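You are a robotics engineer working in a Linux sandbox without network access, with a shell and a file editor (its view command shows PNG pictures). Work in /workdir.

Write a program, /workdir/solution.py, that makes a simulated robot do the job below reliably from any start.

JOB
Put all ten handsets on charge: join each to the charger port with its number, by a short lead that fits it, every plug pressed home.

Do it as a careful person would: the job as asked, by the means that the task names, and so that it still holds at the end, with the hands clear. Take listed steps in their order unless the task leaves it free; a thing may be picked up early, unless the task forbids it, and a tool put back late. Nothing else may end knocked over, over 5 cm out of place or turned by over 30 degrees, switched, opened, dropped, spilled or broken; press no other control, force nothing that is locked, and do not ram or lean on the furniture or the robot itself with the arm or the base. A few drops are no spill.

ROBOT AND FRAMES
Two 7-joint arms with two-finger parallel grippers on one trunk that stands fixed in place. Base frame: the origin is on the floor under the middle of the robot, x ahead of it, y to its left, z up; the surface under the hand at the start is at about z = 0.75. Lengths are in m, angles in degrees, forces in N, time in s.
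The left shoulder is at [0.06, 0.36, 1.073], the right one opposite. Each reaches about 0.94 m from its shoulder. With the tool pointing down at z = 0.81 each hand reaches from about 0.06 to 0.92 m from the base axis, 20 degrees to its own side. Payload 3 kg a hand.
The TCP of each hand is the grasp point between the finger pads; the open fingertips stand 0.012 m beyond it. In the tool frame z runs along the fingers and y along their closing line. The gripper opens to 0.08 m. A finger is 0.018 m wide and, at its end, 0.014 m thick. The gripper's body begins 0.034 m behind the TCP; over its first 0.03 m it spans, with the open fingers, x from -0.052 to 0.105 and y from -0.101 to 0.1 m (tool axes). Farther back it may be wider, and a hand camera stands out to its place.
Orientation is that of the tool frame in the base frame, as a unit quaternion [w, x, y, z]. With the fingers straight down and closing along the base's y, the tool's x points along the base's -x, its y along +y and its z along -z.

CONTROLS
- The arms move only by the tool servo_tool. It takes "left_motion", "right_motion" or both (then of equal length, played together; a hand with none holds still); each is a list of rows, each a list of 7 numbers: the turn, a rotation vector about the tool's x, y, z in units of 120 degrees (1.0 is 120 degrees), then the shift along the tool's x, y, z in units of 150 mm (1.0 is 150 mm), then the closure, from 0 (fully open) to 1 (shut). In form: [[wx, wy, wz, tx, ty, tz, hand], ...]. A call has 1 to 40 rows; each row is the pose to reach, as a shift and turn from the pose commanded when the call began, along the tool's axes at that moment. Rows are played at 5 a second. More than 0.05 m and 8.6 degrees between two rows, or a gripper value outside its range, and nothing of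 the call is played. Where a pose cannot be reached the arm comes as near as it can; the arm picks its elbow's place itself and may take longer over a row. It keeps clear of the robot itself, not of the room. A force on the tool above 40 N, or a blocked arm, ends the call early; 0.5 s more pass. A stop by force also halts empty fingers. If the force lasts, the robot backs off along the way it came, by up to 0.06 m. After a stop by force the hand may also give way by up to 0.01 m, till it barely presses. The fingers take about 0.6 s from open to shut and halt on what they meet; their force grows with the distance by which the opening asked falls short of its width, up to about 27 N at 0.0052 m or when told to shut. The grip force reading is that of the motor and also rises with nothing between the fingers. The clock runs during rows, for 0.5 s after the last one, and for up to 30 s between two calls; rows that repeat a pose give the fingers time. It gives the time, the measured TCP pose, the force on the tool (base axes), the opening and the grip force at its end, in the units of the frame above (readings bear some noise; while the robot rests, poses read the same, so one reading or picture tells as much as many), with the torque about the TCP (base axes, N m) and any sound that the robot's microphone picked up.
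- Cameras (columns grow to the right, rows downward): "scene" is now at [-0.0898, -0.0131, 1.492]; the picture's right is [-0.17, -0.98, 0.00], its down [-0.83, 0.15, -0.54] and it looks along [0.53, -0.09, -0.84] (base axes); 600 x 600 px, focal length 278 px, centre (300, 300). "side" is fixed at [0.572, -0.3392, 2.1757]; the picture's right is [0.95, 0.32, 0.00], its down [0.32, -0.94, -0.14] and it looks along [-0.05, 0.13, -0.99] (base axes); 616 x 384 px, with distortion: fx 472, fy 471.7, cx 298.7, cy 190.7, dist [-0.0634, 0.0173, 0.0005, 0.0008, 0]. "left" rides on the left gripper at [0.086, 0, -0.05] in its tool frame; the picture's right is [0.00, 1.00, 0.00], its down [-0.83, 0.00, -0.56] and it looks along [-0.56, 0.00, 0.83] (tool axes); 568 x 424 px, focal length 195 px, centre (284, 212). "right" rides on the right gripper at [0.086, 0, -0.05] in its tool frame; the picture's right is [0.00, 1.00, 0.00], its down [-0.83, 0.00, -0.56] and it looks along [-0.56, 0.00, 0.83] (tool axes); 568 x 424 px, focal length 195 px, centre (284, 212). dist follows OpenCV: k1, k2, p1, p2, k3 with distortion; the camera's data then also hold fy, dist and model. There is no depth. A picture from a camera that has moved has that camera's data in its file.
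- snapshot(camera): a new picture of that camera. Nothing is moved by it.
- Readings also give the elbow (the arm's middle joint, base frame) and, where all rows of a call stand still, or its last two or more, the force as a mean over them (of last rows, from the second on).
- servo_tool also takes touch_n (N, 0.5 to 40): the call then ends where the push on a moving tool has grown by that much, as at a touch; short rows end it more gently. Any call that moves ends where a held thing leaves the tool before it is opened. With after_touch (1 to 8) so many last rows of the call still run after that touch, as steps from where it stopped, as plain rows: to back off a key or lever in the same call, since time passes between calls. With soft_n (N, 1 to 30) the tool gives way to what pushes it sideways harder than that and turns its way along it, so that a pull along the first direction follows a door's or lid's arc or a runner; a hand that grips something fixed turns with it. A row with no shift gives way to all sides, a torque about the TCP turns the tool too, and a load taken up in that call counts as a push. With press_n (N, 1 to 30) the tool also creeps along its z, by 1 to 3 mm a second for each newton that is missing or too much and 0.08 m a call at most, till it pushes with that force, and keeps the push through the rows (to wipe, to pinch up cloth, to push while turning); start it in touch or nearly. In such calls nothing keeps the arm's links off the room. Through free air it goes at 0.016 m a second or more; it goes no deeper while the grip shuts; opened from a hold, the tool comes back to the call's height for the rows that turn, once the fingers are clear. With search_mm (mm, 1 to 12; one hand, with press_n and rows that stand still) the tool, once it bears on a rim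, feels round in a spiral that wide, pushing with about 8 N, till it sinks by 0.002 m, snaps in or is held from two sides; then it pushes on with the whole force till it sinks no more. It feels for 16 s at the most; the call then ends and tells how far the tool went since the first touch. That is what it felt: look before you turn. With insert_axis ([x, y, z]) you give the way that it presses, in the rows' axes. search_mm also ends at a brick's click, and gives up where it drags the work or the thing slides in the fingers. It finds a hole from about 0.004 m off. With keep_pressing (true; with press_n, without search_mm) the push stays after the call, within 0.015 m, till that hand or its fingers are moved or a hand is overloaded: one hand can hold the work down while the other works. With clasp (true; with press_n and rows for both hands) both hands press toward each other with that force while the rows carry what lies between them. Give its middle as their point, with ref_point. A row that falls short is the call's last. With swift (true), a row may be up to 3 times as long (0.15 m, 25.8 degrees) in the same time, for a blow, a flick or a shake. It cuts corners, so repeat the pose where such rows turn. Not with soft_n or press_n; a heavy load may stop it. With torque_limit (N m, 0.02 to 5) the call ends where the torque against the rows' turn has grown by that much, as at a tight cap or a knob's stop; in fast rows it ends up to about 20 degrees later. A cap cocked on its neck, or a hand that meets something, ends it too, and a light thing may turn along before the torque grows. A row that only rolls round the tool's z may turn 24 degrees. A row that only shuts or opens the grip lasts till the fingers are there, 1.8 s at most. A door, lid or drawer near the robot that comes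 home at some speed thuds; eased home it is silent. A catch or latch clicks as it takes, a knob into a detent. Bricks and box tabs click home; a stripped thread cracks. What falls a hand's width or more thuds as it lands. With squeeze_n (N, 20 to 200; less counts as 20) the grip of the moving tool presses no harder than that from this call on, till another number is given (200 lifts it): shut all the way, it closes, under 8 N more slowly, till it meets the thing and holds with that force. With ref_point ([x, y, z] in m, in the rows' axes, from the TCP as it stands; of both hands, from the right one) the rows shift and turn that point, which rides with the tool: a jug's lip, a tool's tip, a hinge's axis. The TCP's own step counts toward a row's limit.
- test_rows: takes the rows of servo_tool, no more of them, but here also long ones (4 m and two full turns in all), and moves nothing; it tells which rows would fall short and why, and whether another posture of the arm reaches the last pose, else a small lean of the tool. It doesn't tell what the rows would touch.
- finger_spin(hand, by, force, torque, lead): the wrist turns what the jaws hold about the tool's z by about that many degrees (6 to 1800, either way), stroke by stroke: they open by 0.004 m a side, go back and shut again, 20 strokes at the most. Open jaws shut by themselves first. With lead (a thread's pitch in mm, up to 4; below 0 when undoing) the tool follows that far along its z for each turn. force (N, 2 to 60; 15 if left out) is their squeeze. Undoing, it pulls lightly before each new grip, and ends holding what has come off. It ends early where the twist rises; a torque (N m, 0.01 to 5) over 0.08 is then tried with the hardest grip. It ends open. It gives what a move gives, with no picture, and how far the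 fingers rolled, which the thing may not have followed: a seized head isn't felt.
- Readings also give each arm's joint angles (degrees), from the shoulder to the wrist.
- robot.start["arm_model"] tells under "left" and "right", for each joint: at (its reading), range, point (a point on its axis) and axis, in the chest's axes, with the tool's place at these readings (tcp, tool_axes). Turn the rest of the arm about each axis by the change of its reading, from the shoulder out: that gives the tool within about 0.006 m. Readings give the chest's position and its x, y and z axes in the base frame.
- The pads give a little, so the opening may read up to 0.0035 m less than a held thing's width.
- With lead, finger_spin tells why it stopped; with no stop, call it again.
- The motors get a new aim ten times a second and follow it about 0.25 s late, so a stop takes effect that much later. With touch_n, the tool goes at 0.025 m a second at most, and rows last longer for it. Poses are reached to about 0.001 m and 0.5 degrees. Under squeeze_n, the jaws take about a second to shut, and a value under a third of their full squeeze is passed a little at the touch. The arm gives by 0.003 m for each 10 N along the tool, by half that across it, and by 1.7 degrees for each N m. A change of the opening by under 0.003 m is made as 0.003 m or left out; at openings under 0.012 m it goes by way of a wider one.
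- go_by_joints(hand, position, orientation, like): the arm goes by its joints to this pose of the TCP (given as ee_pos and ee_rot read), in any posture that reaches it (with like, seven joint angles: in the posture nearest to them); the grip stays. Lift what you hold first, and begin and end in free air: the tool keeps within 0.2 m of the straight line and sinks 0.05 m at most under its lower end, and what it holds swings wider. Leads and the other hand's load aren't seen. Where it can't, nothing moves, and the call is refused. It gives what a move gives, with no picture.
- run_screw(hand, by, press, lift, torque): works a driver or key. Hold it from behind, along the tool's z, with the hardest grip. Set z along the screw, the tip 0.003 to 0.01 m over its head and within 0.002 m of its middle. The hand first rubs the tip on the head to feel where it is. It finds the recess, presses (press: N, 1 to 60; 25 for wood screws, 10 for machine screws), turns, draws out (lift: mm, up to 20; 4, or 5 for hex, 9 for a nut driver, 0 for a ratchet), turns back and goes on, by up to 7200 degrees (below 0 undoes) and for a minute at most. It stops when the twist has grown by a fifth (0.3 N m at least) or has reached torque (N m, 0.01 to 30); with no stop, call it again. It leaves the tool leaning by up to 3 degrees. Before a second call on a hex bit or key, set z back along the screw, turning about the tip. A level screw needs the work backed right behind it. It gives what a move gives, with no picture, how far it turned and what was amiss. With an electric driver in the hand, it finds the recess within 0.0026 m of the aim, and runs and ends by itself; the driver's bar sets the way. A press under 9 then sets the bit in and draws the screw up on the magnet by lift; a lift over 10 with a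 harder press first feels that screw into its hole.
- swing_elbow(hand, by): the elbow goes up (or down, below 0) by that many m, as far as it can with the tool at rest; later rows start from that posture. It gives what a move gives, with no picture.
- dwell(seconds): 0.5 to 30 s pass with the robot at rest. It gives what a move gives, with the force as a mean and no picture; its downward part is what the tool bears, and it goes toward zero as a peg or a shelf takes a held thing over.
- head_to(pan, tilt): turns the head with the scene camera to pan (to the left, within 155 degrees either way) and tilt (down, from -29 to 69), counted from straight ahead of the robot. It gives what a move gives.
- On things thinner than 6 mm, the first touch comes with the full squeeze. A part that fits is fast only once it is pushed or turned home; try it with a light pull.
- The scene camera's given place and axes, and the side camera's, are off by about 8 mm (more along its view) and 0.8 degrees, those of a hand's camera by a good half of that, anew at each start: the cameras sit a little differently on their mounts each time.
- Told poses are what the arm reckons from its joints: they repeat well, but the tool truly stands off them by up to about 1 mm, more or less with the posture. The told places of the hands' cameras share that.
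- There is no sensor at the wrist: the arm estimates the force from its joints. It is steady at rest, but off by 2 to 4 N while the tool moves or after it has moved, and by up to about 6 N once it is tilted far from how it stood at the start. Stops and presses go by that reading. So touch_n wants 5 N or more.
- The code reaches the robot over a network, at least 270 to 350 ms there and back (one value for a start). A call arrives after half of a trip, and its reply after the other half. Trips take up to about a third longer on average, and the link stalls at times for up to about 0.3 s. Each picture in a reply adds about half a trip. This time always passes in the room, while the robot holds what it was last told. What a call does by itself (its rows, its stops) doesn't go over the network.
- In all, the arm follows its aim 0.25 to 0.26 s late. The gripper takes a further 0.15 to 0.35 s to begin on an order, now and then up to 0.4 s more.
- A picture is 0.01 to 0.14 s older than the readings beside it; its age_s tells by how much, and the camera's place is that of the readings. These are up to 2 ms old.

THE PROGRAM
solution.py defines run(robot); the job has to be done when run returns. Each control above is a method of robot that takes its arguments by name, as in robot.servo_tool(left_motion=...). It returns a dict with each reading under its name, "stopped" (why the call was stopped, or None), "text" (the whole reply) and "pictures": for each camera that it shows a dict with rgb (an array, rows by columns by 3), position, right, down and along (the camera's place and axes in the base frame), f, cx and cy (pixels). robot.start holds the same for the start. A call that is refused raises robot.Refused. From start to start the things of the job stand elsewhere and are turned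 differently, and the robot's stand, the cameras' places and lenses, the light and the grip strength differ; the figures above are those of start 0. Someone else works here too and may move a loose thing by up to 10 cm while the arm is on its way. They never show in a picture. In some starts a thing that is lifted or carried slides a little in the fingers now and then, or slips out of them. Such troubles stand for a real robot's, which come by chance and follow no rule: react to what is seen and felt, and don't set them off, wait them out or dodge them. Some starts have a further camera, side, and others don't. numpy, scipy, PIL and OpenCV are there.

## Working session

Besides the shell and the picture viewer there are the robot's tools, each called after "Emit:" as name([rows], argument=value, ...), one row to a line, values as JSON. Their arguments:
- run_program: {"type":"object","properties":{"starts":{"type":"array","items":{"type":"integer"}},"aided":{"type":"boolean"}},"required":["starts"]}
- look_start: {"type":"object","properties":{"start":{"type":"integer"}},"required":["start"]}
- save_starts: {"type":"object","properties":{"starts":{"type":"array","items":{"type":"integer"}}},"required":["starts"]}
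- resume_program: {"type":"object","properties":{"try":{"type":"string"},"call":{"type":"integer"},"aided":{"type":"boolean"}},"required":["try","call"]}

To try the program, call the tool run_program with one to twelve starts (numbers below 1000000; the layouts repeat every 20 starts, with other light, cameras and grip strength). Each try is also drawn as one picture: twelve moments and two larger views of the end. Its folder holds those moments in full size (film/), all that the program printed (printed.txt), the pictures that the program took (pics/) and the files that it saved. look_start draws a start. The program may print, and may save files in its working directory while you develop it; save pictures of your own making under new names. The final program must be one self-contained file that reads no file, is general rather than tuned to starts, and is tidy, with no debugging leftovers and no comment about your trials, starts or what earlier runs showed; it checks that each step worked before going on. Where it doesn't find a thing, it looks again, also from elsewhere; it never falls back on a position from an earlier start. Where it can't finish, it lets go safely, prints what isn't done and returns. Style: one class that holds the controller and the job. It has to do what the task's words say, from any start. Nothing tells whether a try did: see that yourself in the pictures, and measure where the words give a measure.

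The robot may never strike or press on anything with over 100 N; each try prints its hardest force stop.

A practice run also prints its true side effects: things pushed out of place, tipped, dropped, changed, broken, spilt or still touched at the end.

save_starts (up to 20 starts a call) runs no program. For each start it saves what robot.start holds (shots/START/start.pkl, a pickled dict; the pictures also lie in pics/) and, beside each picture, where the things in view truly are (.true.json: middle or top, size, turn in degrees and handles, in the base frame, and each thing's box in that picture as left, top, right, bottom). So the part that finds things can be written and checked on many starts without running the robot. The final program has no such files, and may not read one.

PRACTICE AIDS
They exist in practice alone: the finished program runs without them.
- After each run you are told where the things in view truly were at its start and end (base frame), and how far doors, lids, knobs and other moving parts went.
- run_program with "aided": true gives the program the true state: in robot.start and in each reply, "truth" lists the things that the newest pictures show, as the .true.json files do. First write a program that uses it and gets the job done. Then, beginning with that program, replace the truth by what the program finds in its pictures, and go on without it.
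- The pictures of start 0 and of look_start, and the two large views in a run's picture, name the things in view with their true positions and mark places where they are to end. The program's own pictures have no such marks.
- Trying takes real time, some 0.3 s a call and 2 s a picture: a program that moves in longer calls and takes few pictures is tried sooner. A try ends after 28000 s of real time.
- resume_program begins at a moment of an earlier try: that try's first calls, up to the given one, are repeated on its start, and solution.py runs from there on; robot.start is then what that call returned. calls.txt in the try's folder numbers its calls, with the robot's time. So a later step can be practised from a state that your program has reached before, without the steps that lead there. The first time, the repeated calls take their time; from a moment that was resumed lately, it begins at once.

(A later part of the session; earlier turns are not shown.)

```bash
cd /workdir; cat src/e_job.py
```

```text
    # ------------------------------------------------------------ finding and taking plugs

    def plugs_in(self, view, low, high, shapes, least=0.6):
        """The plugs that a view shows on the bench between two corners (u, v)."""
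        corners = np.array([self.place(u, v, 0) for u in (low[0], high[0]) for v in (low[1], high[1])])
        plan = plan_view(view, corners.min(0), corners.max(0), TABLE + 0.004, 0.001)
        points = self.local(plan.points.reshape(-1, 3))
        bench = (points[:, 0] > FRONT) & (points[:, 0] < BACK - 0.006) & (points[:, 1] > RIGHT + 0.006) & (points[:, 1] < LEFT)
        bench &= ~hidden(self.local(view.p), points, np.vstack([STATION, STANDING_PLUGS]))
        plan.seen &= bench.reshape(plan.seen.shape)
        if plan.seen.mean() < 0.05:
            return []
        mark_leads(plan)
        plugs = [plug for plug in find_plugs(plan, shapes, min(least, 0.5)) if plug.score > least + 0.09 * plug.on_edge]
        for plug in plugs:
            points = covered(plug)
            u, v, _ = self.local(points).T
            plug.covered = points[(u < 0.01) | (abs(v - CORD) > 0.008)]
        return plugs

    def scan(self, zone, search=0):
        """Look at a zone of the bench; each further search looks from somewhere else, and takes poorer matches."""
        hand, (u, v, z), lean, low, high = ZONES[zone]
        eye = self.place(u + (0, 0.02, -0.02)[search], v + (0, -0.06, 0.06)[search], z)
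        self.opening[hand] = PINCH
        self.travel(hand, self.within_reach(hand, camera_pose(eye, 180, lean)))
        self.loose[zone] = self.plugs_in(self.look(hand), low, high, shapes_of(COLOURS), 0.6 - 0.07 * search)
        self.changed.discard(zone)
        return self.loose[zone]

    def others(self, plug):
        """The known plugs of other leads than this one's."""
        return [other for plugs in self.loose.values() for other in plugs if not one_lead(plug, other)]

    def disturb(self, points):
        """Note that leads near these points may have been moved."""
        spots = self.local(points)[:, :2]
        self.changed |= {zone for zone, (*_, low, high) in ZONES.items()
                         if ((spots > np.array(low) - 0.02) & (spots < np.array(high) + 0.02)).all(1).any()}

    def forget(self, plug):
        """Note that a plug's lead is taken from where it lay."""
        ends = [plug] + [end for plugs in self.loose.values() for end in plugs if one_lead(plug, end)]
        self.loose = {zone: [p for p in plugs if all(np.linalg.norm(p.middle - end.middle) > 0.01 for end in ends)]
                      for zone, plugs in self.loose.items()}
        self.disturb(course(plug))

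    def look_closely(self, hand, plug, grip):
        """Bring the hand over a grip and find its plug anew from there, if that shows from there."""
        self.tried.append((plug, grip.pose))
        self.opening[hand] = PINCH
        self.travel(hand, raised(grip.pose, 0.075))
        self.tried[-1] = plug, None
        view, spot = self.look(hand), self.local(plug.middle)[:2]
        plugs = self.plugs_in(view, spot - 0.16, spot + 0.16, shapes_of([plug.colour]), min(0.5, plug.score - 0.1))
        plugs = [p for p in plugs if np.linalg.norm(p.middle - plug.middle) < 0.015]
        ends = plug.middle + np.outer([-0.03, 0.025], heading(plug.yaw))
        if not plugs and sample(view.clear, project(view, ends)).all():
            raise Setback('the plug is not where it was seen')
        return plugs[0] if plugs and plugs[0].score > 0.6 else plug

    def standing_plugs(self):
        """Boxes round the plugs that are in their ports and sockets."""
        boxes = [[[-0.01, slot.v - 0.006, 0], [0.01, slot.v + 0.006, 0.82]] for slot in self.slots if slot.ends_in]
        boxes += [[[0.068, slot.v - 0.006, 0], [0.086, slot.v + 0.006, slot.socket[2] + 0.033]]
                  for slot in self.slots if slot.ends_in == 2]
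        return np.reshape(boxes, (-1, 2, 3))

    def strain(self, hand, pose):
        """0 for a pose that the arm takes with ease, more near a joint's end, a wall or the station, infinite
        where it can't take it."""
        found = posture(self.arms[hand], pose)
        if found is None or gap(self.local(found.wrist[None]), WALLS) < 0.075:
            return np.inf
        q, limits = found.angles, self.arms[hand].limits
        spare = np.minimum(q - limits[:, 0], limits[:, 1] - q) - [0, 0, 0, 5, 0, 0, 0]
        spare = min(spare.min(), q[3] - 22, 300 * self.elbow_room(found.elbow))
        room = gap(self.local(found.forearm), np.vstack([STATION, self.standing_plugs()])) - FOREARM_RADIUS
        return np.inf if spare < 3 or room < 0 else max(0, 12 - spare) / 10 + max(0, 0.02 - room) / 0.012

    def crowding(self, pose, opening=PINCH):
        """0 where a hand has room, more near the station or a finished lead, infinite where it would strike."""
        p, R = pose
        body, fingers = (self.local(p + points @ R.T) for points in (HAND_POINTS, finger_points(opening)))
        fixed = np.vstack([STATION, WALLS])
        room = gap(body, fixed)
        if body[:, 2].min() < TABLE + 0.01 or room < 0.005 or gap(fingers, fixed) < 0.003:
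            return np.inf
        if gap(body, self.standing_plugs()) < 0.003:
            return np.inf
        loops = [[[-0.012, slot.v - 0.03, 0], [0.09, slot.v + 0.03, 0.98]] for slot in self.slots if slot.ends_in == 2]
        return max(0, 0.018 - room) / 0.006 + max(0, 0.025 - gap(body, np.reshape(loops, (-1, 2, 3)))) / 0.02

    def trouble(self, hand, pose, top, opening=PINCH):
        """How awkward it is to bring a hand straight down to pose from the height top; infinite where it can't."""
        cost = self.crowding(pose, opening)
        return cost + (cost < np.inf and max(self.strain(hand, at_height(pose, z)) for z in (pose[0][2], 0.87, top)))

    def misses(self, plug):
        return sum(np.linalg.norm(plug.middle - other.middle) < 0.015 for other, _ in self.tried)

    def misgiving(self, plug, grip):
        """The cost of what lies under the fingers, and of having tried this grip before."""
        p, R = grip.pose
        return clutter(plug.plan, grip) + 3 * sum(np.linalg.norm(p - pose[0]) < 0.008 and angle_between(R, pose[1]) < 7
                                                  for _, pose in self.tried if pose)

    def plan_pick(self, hand, plug, top):
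        """The cost of the grip that a plug can be passed on from (the front of its body, camera ahead), and that grip."""
        options = []
        for skew in (0, -12, 12, -24, 24):
            grip = pinch_at(plug.face + heading(plug.yaw + skew) * GRIP_AHEAD, plug.yaw, PLUGS[plug.kind][1] / 2, skew=skew)
            options.append((abs(skew) / 12 + self.misgiving(plug, grip) + self.trouble(hand, grip.pose, top), grip))
        return min(options, key=lambda option: option[0])

    def plan_pinch(self, hands, plug, toward=0, length=0.22, near=None):
        """The cheapest of all grips on a plug or on this length of its cable, to lay it down pointing toward the
        left (1) or right (-1): (cost, hand, grip). Only upright fingers hold a cable."""
        skews = [0, -20, 20, -40, 40]
        options = [((skew / 28) ** 2 + abs(lean) / 25 + lift / 0.002,
                    pinch_at(plug.middle, plug.yaw, PLUGS[plug.kind][1] / 2, side, skew, lean, lift))
                   for side, skew, lean, lift in grid([0, 180], skews + [-52, 52, -62, 62], [0, -12, 10, 18, -28], [0, 0.003])
                   if not lift or abs(lean) < 15 and plug.kind != 'white']
        options += [(4 + len(self.tried) + 0.05 * i + (skew / 28) ** 2 + abs(lean) / 5,
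                     pinch_at(np.r_[plug.cable[i, :2], 0], plug.cable[i, 2] + 180, 0.0035, side, skew, lean))
                    for i in range(3, min(len(plug.cable) - 2, int(length / CABLE_STEP)), 2)
                    for side, skew, lean in grid([0, 180], skews + [-55, 55, -69, 69], [0, -10, 10])]
        if near:
            options = [(cost + angle_between(near.pose[1], grip.pose[1]) / 45, grip) for cost, grip in options]
        best = np.inf, None, None
        for cost, grip in sorted(options, key=lambda option: option[0]):
            if cost >= best[0]:
                break
            cost += self.misgiving(plug, grip)
            for hand in hands:
                # Each wrist lays a lead down best with its camera toward its own side.
                total = cost + 1.5 * (SIDE[hand] * toward * heading(grip.side)[0] < 0)
                total += 0.3 * (SIDE[hand] * self.local(grip.pose[0])[1] < 0)
                if total < best[0]:
                    total += self.trouble(hand, grip.pose, CARRY, grip.opening)
                    best = min(best, (total, hand, grip), key=lambda option: option[0])
        return best

    def pinch(self, hand, plug, grip):
        """Lower the hand to a grip on the bench, and shut it."""
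        pose = grip.pose
        self.tried[-1] = plug, pose
        self.opening[hand] = grip.opening
        way = route(self.arms[hand], self.pose(hand), [], raised(pose, 0.075))
        if len(way) > 4:        # a long turn down here would sweep through the finished leads
            self.travel(hand, way[-1])
            way = []
        self.move({hand: way + [(*raised(pose, 0.02), 0.025)]})
        self.move({hand: [(*raised(pose, 0.003), 0.004), (*pose, 0.002)]}, touch_n=14)
        if np.linalg.norm(self.pose(hand)[0] - pose[0]) > 0.004:
            raise Setback('the fingers did not get down to the bench')
        if self.grip(hand, 0) < 0.0004:
            raise Setback('the fingers shut on nothing')

    def grasp(self, plug, toward, length=0.22):
        """Take hold of a plug or its cable in any way; gives the hand and its grip."""
        cost, hand, grip = self.plan_pinch(HANDS, plug, toward, length)
        if grip:
            seen = self.look_closely(hand, plug, grip)
            new_cost, _, new_grip = self.plan_pinch([hand], seen, toward, length, grip)
            if new_cost < cost + 3 or np.linalg.norm(seen.middle - plug.middle) > 0.004:
                plug, grip = seen, new_grip
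        if grip is None:
            raise Setback('the lead cannot be reached as it lies')
        self.pinch(hand, plug, grip)
        return hand, grip

    def pick(self, hand, plug, top):
        """Take a plug by the front of its body, ready to be passed on; False where a close look shows no room."""
        kind = plug.kind
        plug = self.look_closely(hand, plug, self.plan_pick(hand, plug, top)[1])
        cost, grip = self.plan_pick(hand, plug, top)
        if cost > 8:
            return False
        self.pinch(hand, plug, grip)
        (p, R), width = self.pose(hand), self.width(hand)
        _, broad, thick, *_ = PLUGS[kind]
        rolled = max(0, width + PAD_GIVE - broad)       # onto its corners, a plug is wider and stands higher
        height = thick + 2.4 * rolled if by_edges(kind, width) else broad
        face = np.array([R[:, 0] @ (plug.face - p), 0, p[2] - TABLE - height / 2])
        self.held[hand] = Thing(kind=kind, face=face, along=X, width=width)
        askew = kind == 'wide' and thick + 0.0005 < width < broad - 0.002
        if askew or not holds(kind, width):
            raise Setback('the plug does not lie squarely in the fingers')
        return True

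    def check_hold(self, hand):
        if abs(self.width(hand) - self.held[hand].width) > 0.0015:
            raise Setback('the plug has slipped')

    # ------------------------------------------------------------ carrying leads

    def drawing_way(self, hand):
        """The rising way that draws a lead out from under another, as far as the arm can follow it: beside the
        station outward and forward, before it toward the middle."""
        p, R = self.pose(hand)
        u, v, z = self.local(p)
        lane = np.sign(v) * np.clip(abs(v), 0.31, 0.38)
        beside = u > 0.03 or u > -0.06 and abs(v) > 0.22
        corners = np.array([(u, v), (u, lane), (min(u, -0.04), lane)] if beside else [(u, v), (STRIP, 0.8 * v), (STRIP, -v)])
        gone = np.r_[0, np.cumsum(np.linalg.norm(np.diff(corners, axis=0), axis=1))]
        poses = [(self.place(*(np.interp(s, gone, column) for column in corners.T), z + 0.035 + 0.9 * s), R)
                 for s in np.arange(0.03, 0.28, 0.03)]
        return list(takewhile(lambda pose: self.strain(hand, pose) < 0.8, poses))

    def tangled(self, plug):
        """Whether another lead may lie across this one. Lifted on the spot, it would take that one along."""
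        return (len(plug.cable) * CABLE_STEP < 0.1 or len(plug.covered) > 0
                or any(other.colour == plug.colour and contact(plug, other) for other in self.others(plug)))

    def carry_to_front(self, hand, pose, tangled=False):
        """Lift a lead and bring it round the station to a pose in front."""
        arm = self.arms[hand]
        way = [(*raised(self.pose(hand), 0.035), 0.015), *(self.drawing_way(hand) if tangled else [])]
        u, v, _ = self.local(way[-1][0])
        start, via = at_height(way[-1], CARRY), []
        if u > -0.06:
            aside = max(np.sign(v) * max(abs(v), 0.29), RIGHT + 0.14)
            start, via = (self.place(min(u, BACK - 0.14), aside, CARRY), start[1]), [self.place(-0.09, aside, CARRY)]
        way.append((*at_height(way[-1], max(way[-1][0][2], 0.99)), 0.035))

        def arched(near):       # the arm folds up too tightly unless it passes high before its own shoulder
            arch = min(0.41 - np.linalg.norm((near[0] - arm.points[0])[:2]), np.linalg.norm(near[0] - pose[0]))
            return raised(near, np.clip(arch, 0, 0.08))

        way.append((*arched(start), 0.04))
        turned_first = start[0], tool(tilt_and_yaw(arm, pose)[3])
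        turn, rest = np.diff([tilt_and_yaw(arm, near)[3] for near in (start, turned_first, pose)])
        if SIDE[hand] * start[0][1] > 0.25 and abs(turn) > 60 and abs(rest) < 1:
            self.move({hand: way})      # a long turn before the shoulder would swing the elbow out to the wall
            way, start = [], turned_first
            self.swing_to(hand, arched(start))
        self.move({hand: way + [(*arched(near), 0.04) for near in route(arm, start, via, pose, 0.028)]})
        self.raise_elbow(hand)

    def plan_laying(self, hand, grip, spots, lying, rise, picker=None):
        """Where a hand begins and ends laying a lead down: at the cheapest of the spots (cost, point, heading) that
        is clear of the points lying there and that the picker can get at, from so far over and beside it."""
        options = [(cost + max(0, 0.06 - distances(point[None], lying)[0]) / 0.01 + abs(lean - grip.lean) / 30,
                    point, yaw, lean) for cost, point, yaw in spots for lean in sorted({0, grip.lean})]
        best = np.inf, None, None
        for cost, point, yaw, lean in sorted(options, key=lambda option: option[0]):
            if cost >= best[0]:
                break
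            end = raised(pinch_pose(point, yaw + grip.side, lean), 0.002 + grip.lift + 0.00035 * abs(lean - grip.lean))
< truncated lines 252-474 >
...elf.move({hand: [pose]}, strict=False)
            pulls.append((0.6 * heading(self.yaw) - 0.8 * Z) @ self.state[hand + '_force'])
            if pulls[-1] > np.mean(pulls[:3]) + 3:
                return False
        return True

    def lifting_way(self, hand, p, R, length):
        """The way on which fingers that are ajar leave a seated plug."""
        up = -R[:, 2]
        clear = min([(p + up * length, R), (p + Z * length, R)], key=lambda pose: self.strain(hand, pose) > 0.6)
        return [(p + up * 0.003, R, 0.01), (p + up * 0.04, R, 0.012), (*clear, 0.03)]

    def leave_port(self, hand, slot):
        """Let go of a wide plug. A finished lead near it may lie round the block on the gripper's back, and would be
        torn out on the way up: where the hand feels it, it goes back down and slips out to the front or the side."""
        self.held[hand] = None
        self.grip(hand, AJAR)
        p, R = self.pose(hand)
        way, low = self.lifting_way(hand, p, R, 0.11), p + Z * 0.025
        if all(other.ends_in < 2 or abs(other.number - slot.number) > 2 for other in self.slots):
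            self.move({hand: way}, strict=False)
            return
        asides = [(low + self.place(u, v, 0) - self.origin, tool(self.yaw + 180, 10))
                  for u, v in ((-0.07, 0), (-0.04, 0.07), (-0.04, -0.07), (-0.1, 0))]
        for way in [way[1:]] + [[aside, raised(aside, 0.085)] for aside in asides]:
            if self.ease_off(hand, way):
                return
            self.move({hand: [(low, R, 0.01)]}, strict=False)

    def leave_socket(self, hand):
        """Let go of a small plug, draw the fingers back from its cable, and lift them away."""
        self.held[hand] = None
        self.grip(hand, AJAR)
        p, R = self.pose(hand)
        self.move({hand: self.lifting_way(hand, p - R[:, 0] * 0.016, R, 0.14)}, strict=False)

    def trailing_way(self, hand, slot, held, u=-0.09):
        """The poses by which a hand trails its lead along the bench, from u, and brings the wide plug over a port."""
        way = [min((upright(held, self.place(du, slot.v + dv, z), self.yaw + 180, slip) for slip in (0, -10, -20)),
                   key=lambda pose: self.strain(hand, pose))
               for du, dv, z in ((u, 0.16, 1.03), (u / 2 - 0.02, 0.085, 0.925), (-0.04, 0.01, 0.82))]
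        return way + [upright(held, slot.port + Z * 0.02, self.yaw + 180)]

    def taker(self, slot):
        """The hand that brings a wide plug to this slot's port: the left one, unless that is a strain on it."""
        def effort(hand):
            way = [min(3, self.strain(hand, pose)) for pose in self.trailing_way(hand, slot, wide_hold())]
            return 2 * self.strain(hand, upright(wide_hold(), slot.port, self.yaw + 180)) + np.mean(way)

        return min(HANDS, key=lambda hand: effort(hand) + 0.3 * (hand == 'right'))

    def seat_wide(self, hand, slot, u=-0.09):
        """Trail the held lead along the bench, from u, and press its wide plug into the port."""
        start, *trail, over = self.trailing_way(hand, slot, self.held[hand], u)
        self.move({hand: route(self.arms[hand], self.pose(hand), [], start, 0.03)})
        self.raise_elbow(hand)
        self.move({hand: [(*pose, 0.025) for pose in trail] + [(*over, 0.015)]})
        self.press_home(hand, slot.port, 180)
        slot.ends_in, slot.grip = 1, self.held[hand].width
        self.leave_port(hand, slot)

    def plug_in_wide(self, slot):
        giver = OTHER[self.taker(slot)]
        tangled, side = self.take_lead(giver, slot.colour), SIDE[giver]
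        options = [(abs(u + 0.1) / 0.03 + abs(y) / 0.05, self.place(u, 0, CARRY - 0.03) * [1, 0, 1] + Y * side * y,
                    side * 90, 45) for u, y in grid([-0.125, -0.1, -0.075], [0.06, 0.03, 0, -0.03])]
        self.carry_to_front(giver, self.plan_meeting(giver, options), tangled)
        self.hand_over(giver)
        self.seat_wide(OTHER[giver], slot)

    def lay_anew(self, slot, u):
        """Pull the wide plug out again and put it back, so that the lead's free end comes to lie elsewhere.
        It takes a deep grip, or the pull draws the plug out of the fingers. These come from the front: from above
        they would fold the cable down into the grip."""
        hand, held = self.taker(slot), wide_hold(0.005)
        p, R = upright(held, slot.port, self.yaw + 180)
        before = p - heading(self.yaw) * 0.045 + Z * 0.003
        self.opening[hand] = 0.024
        self.travel(hand, self.within_reach(hand, (before + Z * 0.12, R)))
        self.move({hand: [(before, R, 0.02)]}, strict=False)
        self.move({hand: [(p, R, 0.005)]}, touch_n=14)
        held.width = self.grip(hand, 0)
        if not PLUGS['wide'][2] - 0.0016 < held.width < slot.grip + 0.0004:
            slot.ends_in = int(held.width > 0.0004)
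            self.leave_port(hand, slot)
            raise Setback('the wide plug was not caught cleanly')
        pops = self.heard['pop']
        with suppress(Setback):
            self.move({hand: [(p + Z * 0.03, R, 0.004)]})
        if self.heard['pop'] == pops:
            self.leave_port(hand, slot)
            raise Setback('the wide plug did not come out')
        slot.ends_in, self.heard['pop'], self.held[hand], self.tried = 0, pops, held, []
        start, middle, *_ = self.trailing_way(hand, slot, held, u)
        self.move({hand: [(*middle, 0.012), (*raised(start, 0.06), 0.03)]})
        self.seat_wide(hand, slot, u)

    def lay_out(self, slot, plug):
        """Move the free end of a lead in its port to a clear spot where it can be picked up. Drawn nearly taut,
        the cable loses its kinks."""
        marked = plug.plan.points[::3, ::3][plug.plan.marks[::3, ::3, 2] > 0.7]
        lying = marked[distances(marked, course(plug)) > 0.012]
        hand, grip = self.grasp(plug, 1, 0.04)
        reach = 0.225 - np.linalg.norm((grip.pose[0] - plug.middle)[:2])
        spots = [(abs(u + 0.115) / 0.05 + (reach - np.hypot(u, v)) / 0.06 + abs(yaw - 105) / 50,
                  self.place(u, slot.v + v, 0), self.yaw + yaw)
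                 for u, v, yaw in grid([-0.15, -0.125, -0.1, -0.075], [0.04, 0.08, 0.12, 0.15, 0.18], [85, 105, 130])
                 if np.hypot(u, v) < reach]
        start, end = self.plan_laying(hand, grip, spots, lying, Z * 0.05, 'left')
        lifted = raised(self.pose(hand), 0.05)
        self.move({hand: [(*lifted, 0.015)] + route(self.arms[hand], lifted, [], start, 0.025)})
        self.lay_down(hand, end)

    def find_free_end(self, slot):
        """The small plug of the lead in this slot's port, or None. Other leads may lie about there."""
        def doubt(plug):
            known = any(np.linalg.norm(plug.middle - p.middle) < 0.006 for plugs in self.loose.values() for p in plugs)
            loose = any((distances(course(plug), course(p)) < 0.004).sum() > 10 for p in seen if p.kind == 'wide')
            inward = (plug.face - slot.port) @ heading(plug.yaw) < 0
            return distances(slot.port[None], course(plug))[0] + 0.1 * inward + 0.15 * known + 0.3 * loose

        shapes = [(slot.colour, False, slot.colour), (slot.colour, True, slot.colour), ('wide', False, slot.colour)]
        for u, v in ((-0.12, 0.1), (-0.12, -0.03), (-0.1, 0.2)):
            self.opening['left'] = PINCH
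            self.travel('left', self.within_reach('left', camera_pose(self.place(u, slot.v + v, 1.03), 180, -20)))
            seen = self.plugs_in(self.look('left'), (FRONT, slot.v - 0.25), (0.05, slot.v + 0.3), shapes)
            ends = [p for p in seen if p.kind != 'wide' and np.linalg.norm(p.face - slot.port) < 0.29 and doubt(p) < 0.25]
            if ends:
                return min(ends, key=lambda plug: doubt(plug) - 0.3 * plug.score)
        return None

    def take_free_end(self, slot):
        for u in (None, None, -0.115, None, -0.065, None):
            plug = self.find_free_end(slot)
            if plug and self.plan_pick('left', plug, 0.9)[0] + 3 * self.misses(plug) < 6 and self.pick('left', plug, 0.9):
                return
            if plug and u is None and self.misses(plug) < 2 and self.plan_pinch(HANDS, plug, 1, 0.04)[0] < 18:
                self.lay_out(slot, plug)
            else:
                self.lay_anew(slot, u or -0.09)
        raise Setback('the free end does not come to lie within reach')

    def meetings_near(self, slot):
        """Where a lead that is held by its port may change hands, with slack and its cable in line."""
        options = []
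        for u, v, z, yaw, slope in grid([-0.12, -0.09, -0.06], [0.07, 0.1], [0.88, 0.91, 0.94], [90, 105, 120, 135], [45, 60]):
            span = np.linalg.norm([u, v, z - PORT_Z - 0.032] - tool(yaw, slope)[:, 0] * 0.032)
            askew = abs(np.degrees(np.arctan2(v, u)) - yaw)
            if span < 0.185:
                options.append((span / 0.03 + askew / 40 + slope / 30, self.place(u, slot.v + v, z), self.yaw + yaw, slope))
        return options

    def plug_in_small(self, slot):
        self.take_free_end(slot)
        start = raised(self.pose('left'), 0.04)
        meeting = self.plan_meeting('left', self.meetings_near(slot))
        self.move({'left': [(*start, 0.015)] + route(self.arms['left'], start, [], meeting, 0.03)})
        self.hand_over('left')
        arm, held = self.arms['right'], self.held['right']
        over = upright(held, self.place(-0.02, slot.v + 0.03, 0.945), self.yaw + 200)
        end = upright(held, np.r_[slot.socket[:2], 0.935], self.yaw + 180)
        self.move({'right': route(arm, self.pose('right'), [], over, 0.03) + route(arm, over, [], end, 0.03)})
        self.press_home('right', slot.socket, 180)
        slot.ends_in = 2
        self.leave_socket('right')

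    # ------------------------------------------------------------ the job

    def set_down(self, hand, slot):
        """Lay what the hand holds on the bench in front of the charger. A plug that points along the fingers is let
        go aslant, with the cable hanging from the lower side: it could catch on a finger otherwise."""
        arm, held, side = self.arms[hand], self.held[hand], SIDE[hand]
        passed_on = held and held.along[2] > 0.5
        toward = 1 if slot.ends_in else -side if passed_on else side
        point = self.place(-0.125, min(slot.v + 0.17, 0.25), 0) if slot.ends_in else self.place(STRIP, 0, 0) * X + Y * toward * 0.05
        ends = ([(point + Z * 0.82, tool(side * yaw, lean)) for lean in (45, 30, 15) for yaw in (90, 65)] if passed_on
                else [raised(pinch_pose(point, side * yaw, 0), 0.004) for yaw in (100, 130)])
        end = min(ends, key=lambda pose: self.strain(hand, pose))
        top = raised(end, 0.05) if slot.ends_in else at_height((end[0] - Y * toward * 0.18, end[1]), CARRY - 0.02)
        if passed_on or slot.ends_in:
            start = raised(self.pose(hand), 0.03)
            u, v, z = self.local(start[0])
            via = [self.place(-0.07, v + 0.04, max(z, 0.9))] if u > -0.04 else []
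            self.move({hand: [(*start, 0.01)] + route(arm, start, via, top, 0.025)}, strict=False)
        else:
            self.carry_to_front(hand, top)
        self.lay_down(hand, end)
        self.grip(hand, OPEN if passed_on else PINCH)

    def recover(self, slot):
        """After a setback: put down what is held, and take both hands out of the way."""
        for hand in sorted(HANDS, key=lambda hand: self.held[hand] is not None):
            with suppress(Setback):
                if self.opening[hand] == 0 and self.width(hand) > 0.001 and self.pose(hand)[0][2] > TABLE + 0.03:
                    if self.held[hand] or not self.held[OTHER[hand]]:
                        self.set_down(hand, slot)
            self.held[hand] = None
            with suppress(Setback):
                self.grip(hand, max(self.opening[hand], AJAR))
                p, R = self.pose(hand)
                if p[2] < 1.3:
                    self.move({hand: [(p - R[:, 2] * 0.09, R, 0.02)]}, strict=False)
            with suppress(Setback):
                self.park(hand)
        self.changed = set(ZONES)

    def inspect(self):
        """A plug was heard to pop out: see which of the holes that were filled shows again. A wide plug that hangs
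        from its handset is out of the hands' reach."""
        def bareness(slot, end):
            point, kind = ((slot.port, 'wide'), (slot.socket, slot.colour))[end]
            return np.median([score for _, score in sight_hole(views, point, kind, 0.003)] or [0])

        views = []
        for v in (-0.19, -0.12, -0.05, 0.05, 0.12, 0.19):
            hand = 'left' if v > 0 else 'right'
            self.opening[hand] = PINCH
            self.travel(hand, self.within_reach(hand, at_height(camera_pose(self.place(0.03, v, 0), 180, -15), HIGH)))
            views.append(self.look(hand))
        self.heard['pop'] -= 1
        filled = [(slot, end) for slot in self.slots for end in range(slot.ends_in) if not slot.hanging]
        slot, end = max(filled, key=lambda hole: bareness(*hole), default=(None, 0))
        if slot is None or bareness(slot, end) < 0.2:
            self.doubts.append('A plug was heard to come out, but no empty hole was seen.')
        elif end == slot.ends_in - 1:
            slot.ends_in = end
        else:
            slot.hanging = True

    def order(self):
        """From the right, but each handset after the lower ones near it: its plug would be in the hand's way."""
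        waiting, order = self.slots[::-1], []
        while waiting:
            order.append(next(slot for slot in waiting if not any(
                abs(other.number - slot.number) <= 2 and other.socket[2] < slot.socket[2] - 0.01 for other in waiting)))
            waiting = [slot for slot in waiting if slot is not order[-1]]
        return order

    def connect(self, slot):
        for _ in range(8):
            try:
                if self.heard['pop']:
                    self.inspect()
                if slot.ends_in == 2:
                    return
                (self.plug_in_small if slot.ends_in else self.plug_in_wide)(slot)
            except Setback as setback:
                print(f'handset {slot.number}: {setback}')
                self.recover(slot)

    def work(self):
        for _ in range(3):
            try:
                self.survey()
                break
            except Setback as setback:
                print(f'survey: {setback}')
        for _ in range(2):
            for slot in self.order():
                self.connect(slot)
        for hand in HANDS:
            with suppress(Setback):
                self.park(hand)
        done = [slot.number for slot in self.slots if slot.ends_in == 2 and not slot.hanging]
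        missing = [number for number in range(1, COUNT + 1) if number not in done]
        print(f'Not on charge: handsets {missing}.' if missing else 'All plugs were pressed home.', *self.doubts)
```

```bash
cd /workdir; sed -n 250,478p src/e_job.py
```

```text
                break
            end = raised(pinch_pose(point, yaw + grip.side, lean), 0.002 + grip.lift + 0.00035 * abs(lean - grip.lean))
            start = min(((end[0] + rise, tool(yaw + grip.side + turn, lean)) for turn in (0, -25, 25)),
                        key=lambda pose: self.strain(hand, pose))
            cost += self.trouble(hand, end, 0.8) + self.strain(hand, start)
            cost += min(3, self.strain(hand, (end[0] + rise / 2, end[1])))
            if picker:
                cost += min(8, self.trouble(picker, pinch_pose(point + heading(yaw) * 0.02, yaw, 0), CARRY))
            best = min(best, (cost, start, end), key=lambda option: option[0])
        if best[1] is None:
            raise Setback('there is no place to lay the lead')
        return best[1:]

    def lay_down(self, hand, end):
        self.move({hand: route(self.arms[hand], self.pose(hand), [], raised(end, 0.02), 0.03)})
        with suppress(Setback):     # the lead may meet the bench early
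            self.move({hand: [(*end, 0.005)]}, touch_n=14)
        self.grip(hand, self.width(hand) + 0.013)

    def plan_drag(self, hand, pose, plug, lying):
        """The shift that draws a lead along the bench to where there is room at its plug, keeping it clear of the
        points lying there, of the station and of the bench's edge."""
        def cost(shift):
            swept = np.vstack([course(plug)[::2] + shift * share for share in (0.4, 0.7, 1, 1)])
            u, v, z = self.local(swept).T
            return (max(0, gap(self.local(plug.middle[None] + shift), ROOMY)) / 0.02 + np.linalg.norm(shift) / 0.15
                    + min(3, (distances(swept, lying) < 0.015).sum() / 8) + 8 * (gap(np.c_[u, v, z], STATION) < 0.004)
                    + max(0, FRONT + 0.03 - u.min(), v.max() - LEFT) / 0.008)

        def trouble(shift):
            poses = [(pose[0] + shift * share, pose[1]) for share in (0.25, 0.5, 0.75, 1)]
            return max(self.crowding(p, 0.016) for p in poses) / 2 + 2 * max(self.strain(hand, p) for p in poses[1::2])

        shifts = grid(np.arange(-0.2, 0.16, 0.025), np.arange(-0.2, 0.21, 0.025), [0])
        _, best = cheapest([(cost(shift), shift) for shift in shifts if 0.045 < np.linalg.norm(shift) < 0.22], trouble)
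        if best is None:
            raise Setback('there is no room to draw the lead out')
        return best[0]

    def fetch(self, plug, picker):
        """Bring a lead to the front of the station and lay it along the charger, the wide plug toward the picker's
        side. A lead that is held by its cable, or by a plug's corners, is just drawn some way along the bench."""
        wide = plug.kind == 'wide'
        toward = SIDE[picker] if wide else -np.sign(self.local(plug.middle)[1])
        hand, grip = self.grasp(plug, toward)
        lying, tangled = np.vstack([np.zeros((0, 3)), *map(course, self.others(plug))]), self.tangled(plug)
        self.forget(plug)
        if not 0.0045 < self.width(hand) < 0.019:
            p, R = raised(self.pose(hand), 0.02)
            shift = self.plan_drag(hand, (p, R), plug, lying)
            self.move({hand: [(p, R, 0.01), (p + shift, R, 0.025), (p + shift - Z * 0.012, R)]}, strict=False)
            self.grip(hand, self.width(hand) + 0.014)
            point = plug.middle + shift
            self.disturb(course(plug) + shift)
        else:
            spots = [(abs(turn) / 50 + abs(v - toward * (0.05 if wide else 0.15)) / 0.3,
                      self.place(-0.125, v, 0), self.yaw + toward * (95 + turn))
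                     for v, turn in grid(np.arange(-0.17, 0.3, 0.025), [0, 20, -25]) if v - toward * 0.3 < LEFT]
            rise = self.place(0.025, -toward * 0.2, CARRY - 0.045 - TABLE) - self.origin
            start, end = self.plan_laying(hand, grip, spots, lying, rise, wide and picker)
            self.carry_to_front(hand, start, tangled)
            self.lay_down(hand, end)
            far_end = end[0] - heading(self.yaw + 90) * toward * 0.25
            point = self.place(STRIP, 0.1, 0) if wide else far_end
            self.disturb(np.array([end[0], far_end]))
        spot = self.local(point)[:2]
        self.scan(min(ZONES, key=lambda zone: np.linalg.norm(spot - np.mean(ZONES[zone][3:], 0))))

    def take_lead(self, hand, colour):
        """End with the wide plug of a lead of this colour in the hand; gives whether that lay tangled.
        On edge, the two plugs of a lead look much alike, so such a plug is first laid down anew."""
        for fetches in range(8):
            plug = self.choose_plug(colour)
            ready = plug.kind == 'wide' and (fetches > 1 or not plug.on_edge)
            if ready and self.plan_pick(hand, plug, CARRY)[0] < 3 + 0.5 * fetches and self.pick(hand, plug, CARRY):
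                tangled = self.tangled(plug)
                self.forget(plug)
                return tangled
            self.fetch(plug, hand)
        raise Setback('no lead could be laid ready')

    def rank(self, plug):
        """Leads are taken from the front to the back: sooner where they lie in the way of the work or on top of a
        black lead, which is wanted early, and later where they lie under another or were tried in vain."""
        ends = [end for plugs in self.loose.values() for end in plugs if one_lead(plug, end)]
        u, v, _ = self.local(np.vstack([course(end) for end in (plug, *ends)])).T
        before, beside = ((u < -0.02) & (v > -0.11) & (v < 0.17)).any(), u[1] < -0.02 and v[1] > 0
        on_black = any(other.colour == 'black' and (distances(other.covered, course(plug)) < 0.005).any()
                       for other in self.others(plug))
        unready = plug.kind != 'wide' or plug.on_edge
        small_ones = sum(other.kind != 'wide' for other, _ in self.tried)
        return (u[1] - max(0.7 * before, 0.15 * beside, 0.3 * on_black) + 0.5 * (len(plug.covered) > 0)
                + (0.25 if before else 0.8) * unready + 0.3 * max(0, self.misses(plug) - 1)
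                + 0.9 * small_ones * (plug.kind != 'wide') + 3 * max(0, 0.65 - plug.score))

    def choose_plug(self, colour):
        """A plug of this colour that a hand can get at, from a fresh look."""
        for search in range(3):
            for _ in range(len(ZONES) + 1):
                seen = [(self.rank(plug), zone, plug) for zone, plugs in self.loose.items() for plug in plugs
                        if plug.colour == colour]
                seen += [(0.3 if zone in self.loose and zone != 'front' else -1, zone, None)
                         for zone in ZONES if zone in self.changed]
                for _, zone, plug in sorted(seen, key=lambda entry: entry[0]):
                    if zone in self.changed:
                        self.scan(zone, search)
                        break
                    if self.plan_pinch(HANDS, plug)[0] < 15 + 5 * search:
                        return plug
                else:
                    break
            self.loose, self.changed = {}, set(ZONES)
        raise Setback(f'no loose {colour} lead was found')

    # ------------------------------------------------------------ plugging in

    def plan_meeting(self, giver, options):
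        """The giver's pose for the cheapest of the options (cost, place, heading and downward slope of its plug)."""
        held, taker, best = self.held[giver], OTHER[giver], (np.inf, None)
        for cost, point, yaw, slope in sorted(options, key=lambda option: option[0]):
            if cost >= best[0]:
                break
            R = tool(yaw, slope)
            pose = point - R @ held.face, R
            (waiting, S, _), *_, (p, _, _) = taking_way(pose, held)
            for hand, near in ((taker, (p, S)), (taker, (waiting, S)), (giver, pose)):
                cost += self.crowding(near) + 3 * self.strain(hand, near) if cost < best[0] else 0
            if held.kind != 'wide' and cost < best[0]:
                cost += max(self.crowding(turned((p, S), p, S[:, 2], turn)) for turn in (30, 50, 70, 90))
            best = min(best, (cost, pose), key=lambda option: option[0])
        if best[1] is None:
            raise Setback('the hands have no room to meet')
        return best[1]

    def shut_squarely(self, hand, held):
        """Shut the fingers on the flats of a small plug that the other hand holds. The first grip is across that
        hand's, which trues a plug that was picked up aslant. Where it is too wide, it tells how to turn the next."""
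        p, R = self.pose(hand)
        turns, openings = [0, 90], [held.width]
        for _ in range(4):
            if len(turns) > 2:
                self.grip(hand, PINCH)
            self.move({hand: [turned((p, R), p, R[:, 2], turns[-1])]})
            openings.append(self.grip(hand, 0))
            if by_flats(held.kind, openings[-1]) or not holds(held.kind, openings[-1]):
                break
            turns.append(flats_at(held.kind, turns, openings))
        return openings[-1]

    def hand_over(self, giver):
        """Pass the plug to the other hand, whose fingers then lie along it."""
        taker, held = OTHER[giver], self.held[giver]
        self.check_hold(giver)
        way = taking_way(self.pose(giver), held)
        self.opening[taker] = PINCH
        self.swing_to(taker, self.within_reach(taker, at_height(way[0], max(way[0][0][2], HIGH))))
        self.move({taker: way[:-1]})
        self.move({taker: way[-1:]}, touch_n=10)
        self.check_hold(giver)
        width = self.grip(taker, 0) if held.kind == 'wide' else self.shut_squarely(taker, held)
        if not holds(held.kind, width) or held.kind != 'black' and by_edges(held.kind, width):
            self.grip(taker, PINCH)
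            self.move({taker: way[::-1]}, strict=False)
            raise Setback('the plug was not taken over')
        (p, R), (q, S) = self.pose(giver), self.pose(taker)
        self.held[taker] = Thing(kind=held.kind, face=S.T @ (p + R @ held.face - q) * [1, 0, 1],
                                 along=unit(S.T @ R[:, 0] * [1, 0, 1]), width=width)
        self.held[giver], self.tried = None, []
        self.part_hands(giver, taker)

    def part_hands(self, giver, taker):
        """Take the giver away from the plug. Rolled round a small plug, the taker's body hangs over it, so the taker
        gives way: the farther, the less the giver could."""
        (p, R), (q, S) = self.pose(giver), self.pose(taker)
        self.grip(giver, PINCH)
        away = p + R @ [0.025, 0, -0.06], R
        self.move({giver: [(p + R @ [0.015, 0, -0.01], R, 0.015), away]}, strict=False)
        if self.held[taker].kind != 'wide':
            room = 0.05 + np.linalg.norm(self.pose(giver)[0] - away[0])
            self.move({taker: [(q - heading(self.yaw + 90) * room, S, 0.025)]}, strict=False)
        self.move({giver: [at_height(away, max(away[0][2] + 0.08, HIGH))]}, strict=False)
        self.swing_to(giver, parking_pose(giver))
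        self.check_hold(taker)

    def press(self, hand, poses, **how):
        """Press the held plug straight down through these poses; gives how far a search let it sink, and whether
        that came to an end by itself."""
        reply = self.call('servo_tool', **{hand + '_motion': [self.row(hand, *pose) for pose in poses]},
                          insert_axis=(-self.pose(hand)[1][2]).tolist(), **how)
        if not reply['stopped']:        # the hand's aim still lies below it, by as much as the arm gave
            self.move({hand: [raised(self.pose(hand), 0.0004 * self.state[hand + '_force'][2])]})
        went = re.search(r'first touch.*\[.*,(.*)\]', reply['text'])
        return -float(went.group(1)) if went else 0.0, bool(reply['stopped'])

    def press_home(self, hand, hole, yaw):
        """Feel the held plug into the hole under it and press it till it snaps. One that jams on the way has slipped
        round between the pads: where the hole was felt tells how far, and it is rocked about that lean. A search
        that runs out may have crept in unnoticed. Where no hole is felt, the next attempt allows for another slip."""
        held, snaps = self.held[hand], self.heard['snap']
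        tip, guesses = PLUGS[held.kind][3], list(SLIPS)
        for attempt in range(len(SLIPS)):
            slip = guesses.pop(0)
            self.check_hold(hand)
            seated = upright(held, hole, self.yaw + yaw, slip)
            self.move({hand: [(*raised(seated, tip + 0.008), 0.006)]})
            sunk, noticed = self.press(hand, [self.pose(hand)] * 10, press_n=10 if attempt else 20, search_mm=5)
            p, R = self.pose(hand) if noticed else at_height(seated, self.pose(hand)[0][2])
            off = seated[0] - p
            if self.heard['snap'] == snaps and sunk > 0.0015 and off[2] < 0.007 and abs(off @ R[:, 1]) < 0.0045:
                felt = np.clip(np.degrees(off @ heading(self.yaw + yaw) / TIP_LEVER), -14, 14)
                leans = np.r_[0, felt / 2, felt + 6 * np.sin(np.linspace(0, 2 * np.pi, 13))]
                self.move({hand: [(p, R, 0.003)]})
                self.press(hand, [turned((p, R), hole, R[:, 1], -lean) for lean in leans], press_n=22)
                if abs(felt) > 4:
                    guesses.insert(0, slip + felt)
            if self.heard['snap'] > snaps:
                return
            self.move({hand: [(*at_height(self.pose(hand), seated[0][2] + tip + 0.012), 0.005)]})
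        raise Setback('the plug did not go home')

    def ease_off(self, hand, way):
        """Follow a way in short steps, for as long as no cable is felt to hold the hand back; gives whether none did."""
        pulls = []
        for pose in self.trace(hand, [(p, R, 0.008) for p, R, *_ in way]):
            self.move({hand: [pose]}, strict=False)
            pulls.append((0.6 * heading(self.yaw) - 0.8 * Z) @ self.state[hand + '_force'])
            if pulls[-1] > np.mean(pulls[:3]) + 3:
                return False
        return True
```

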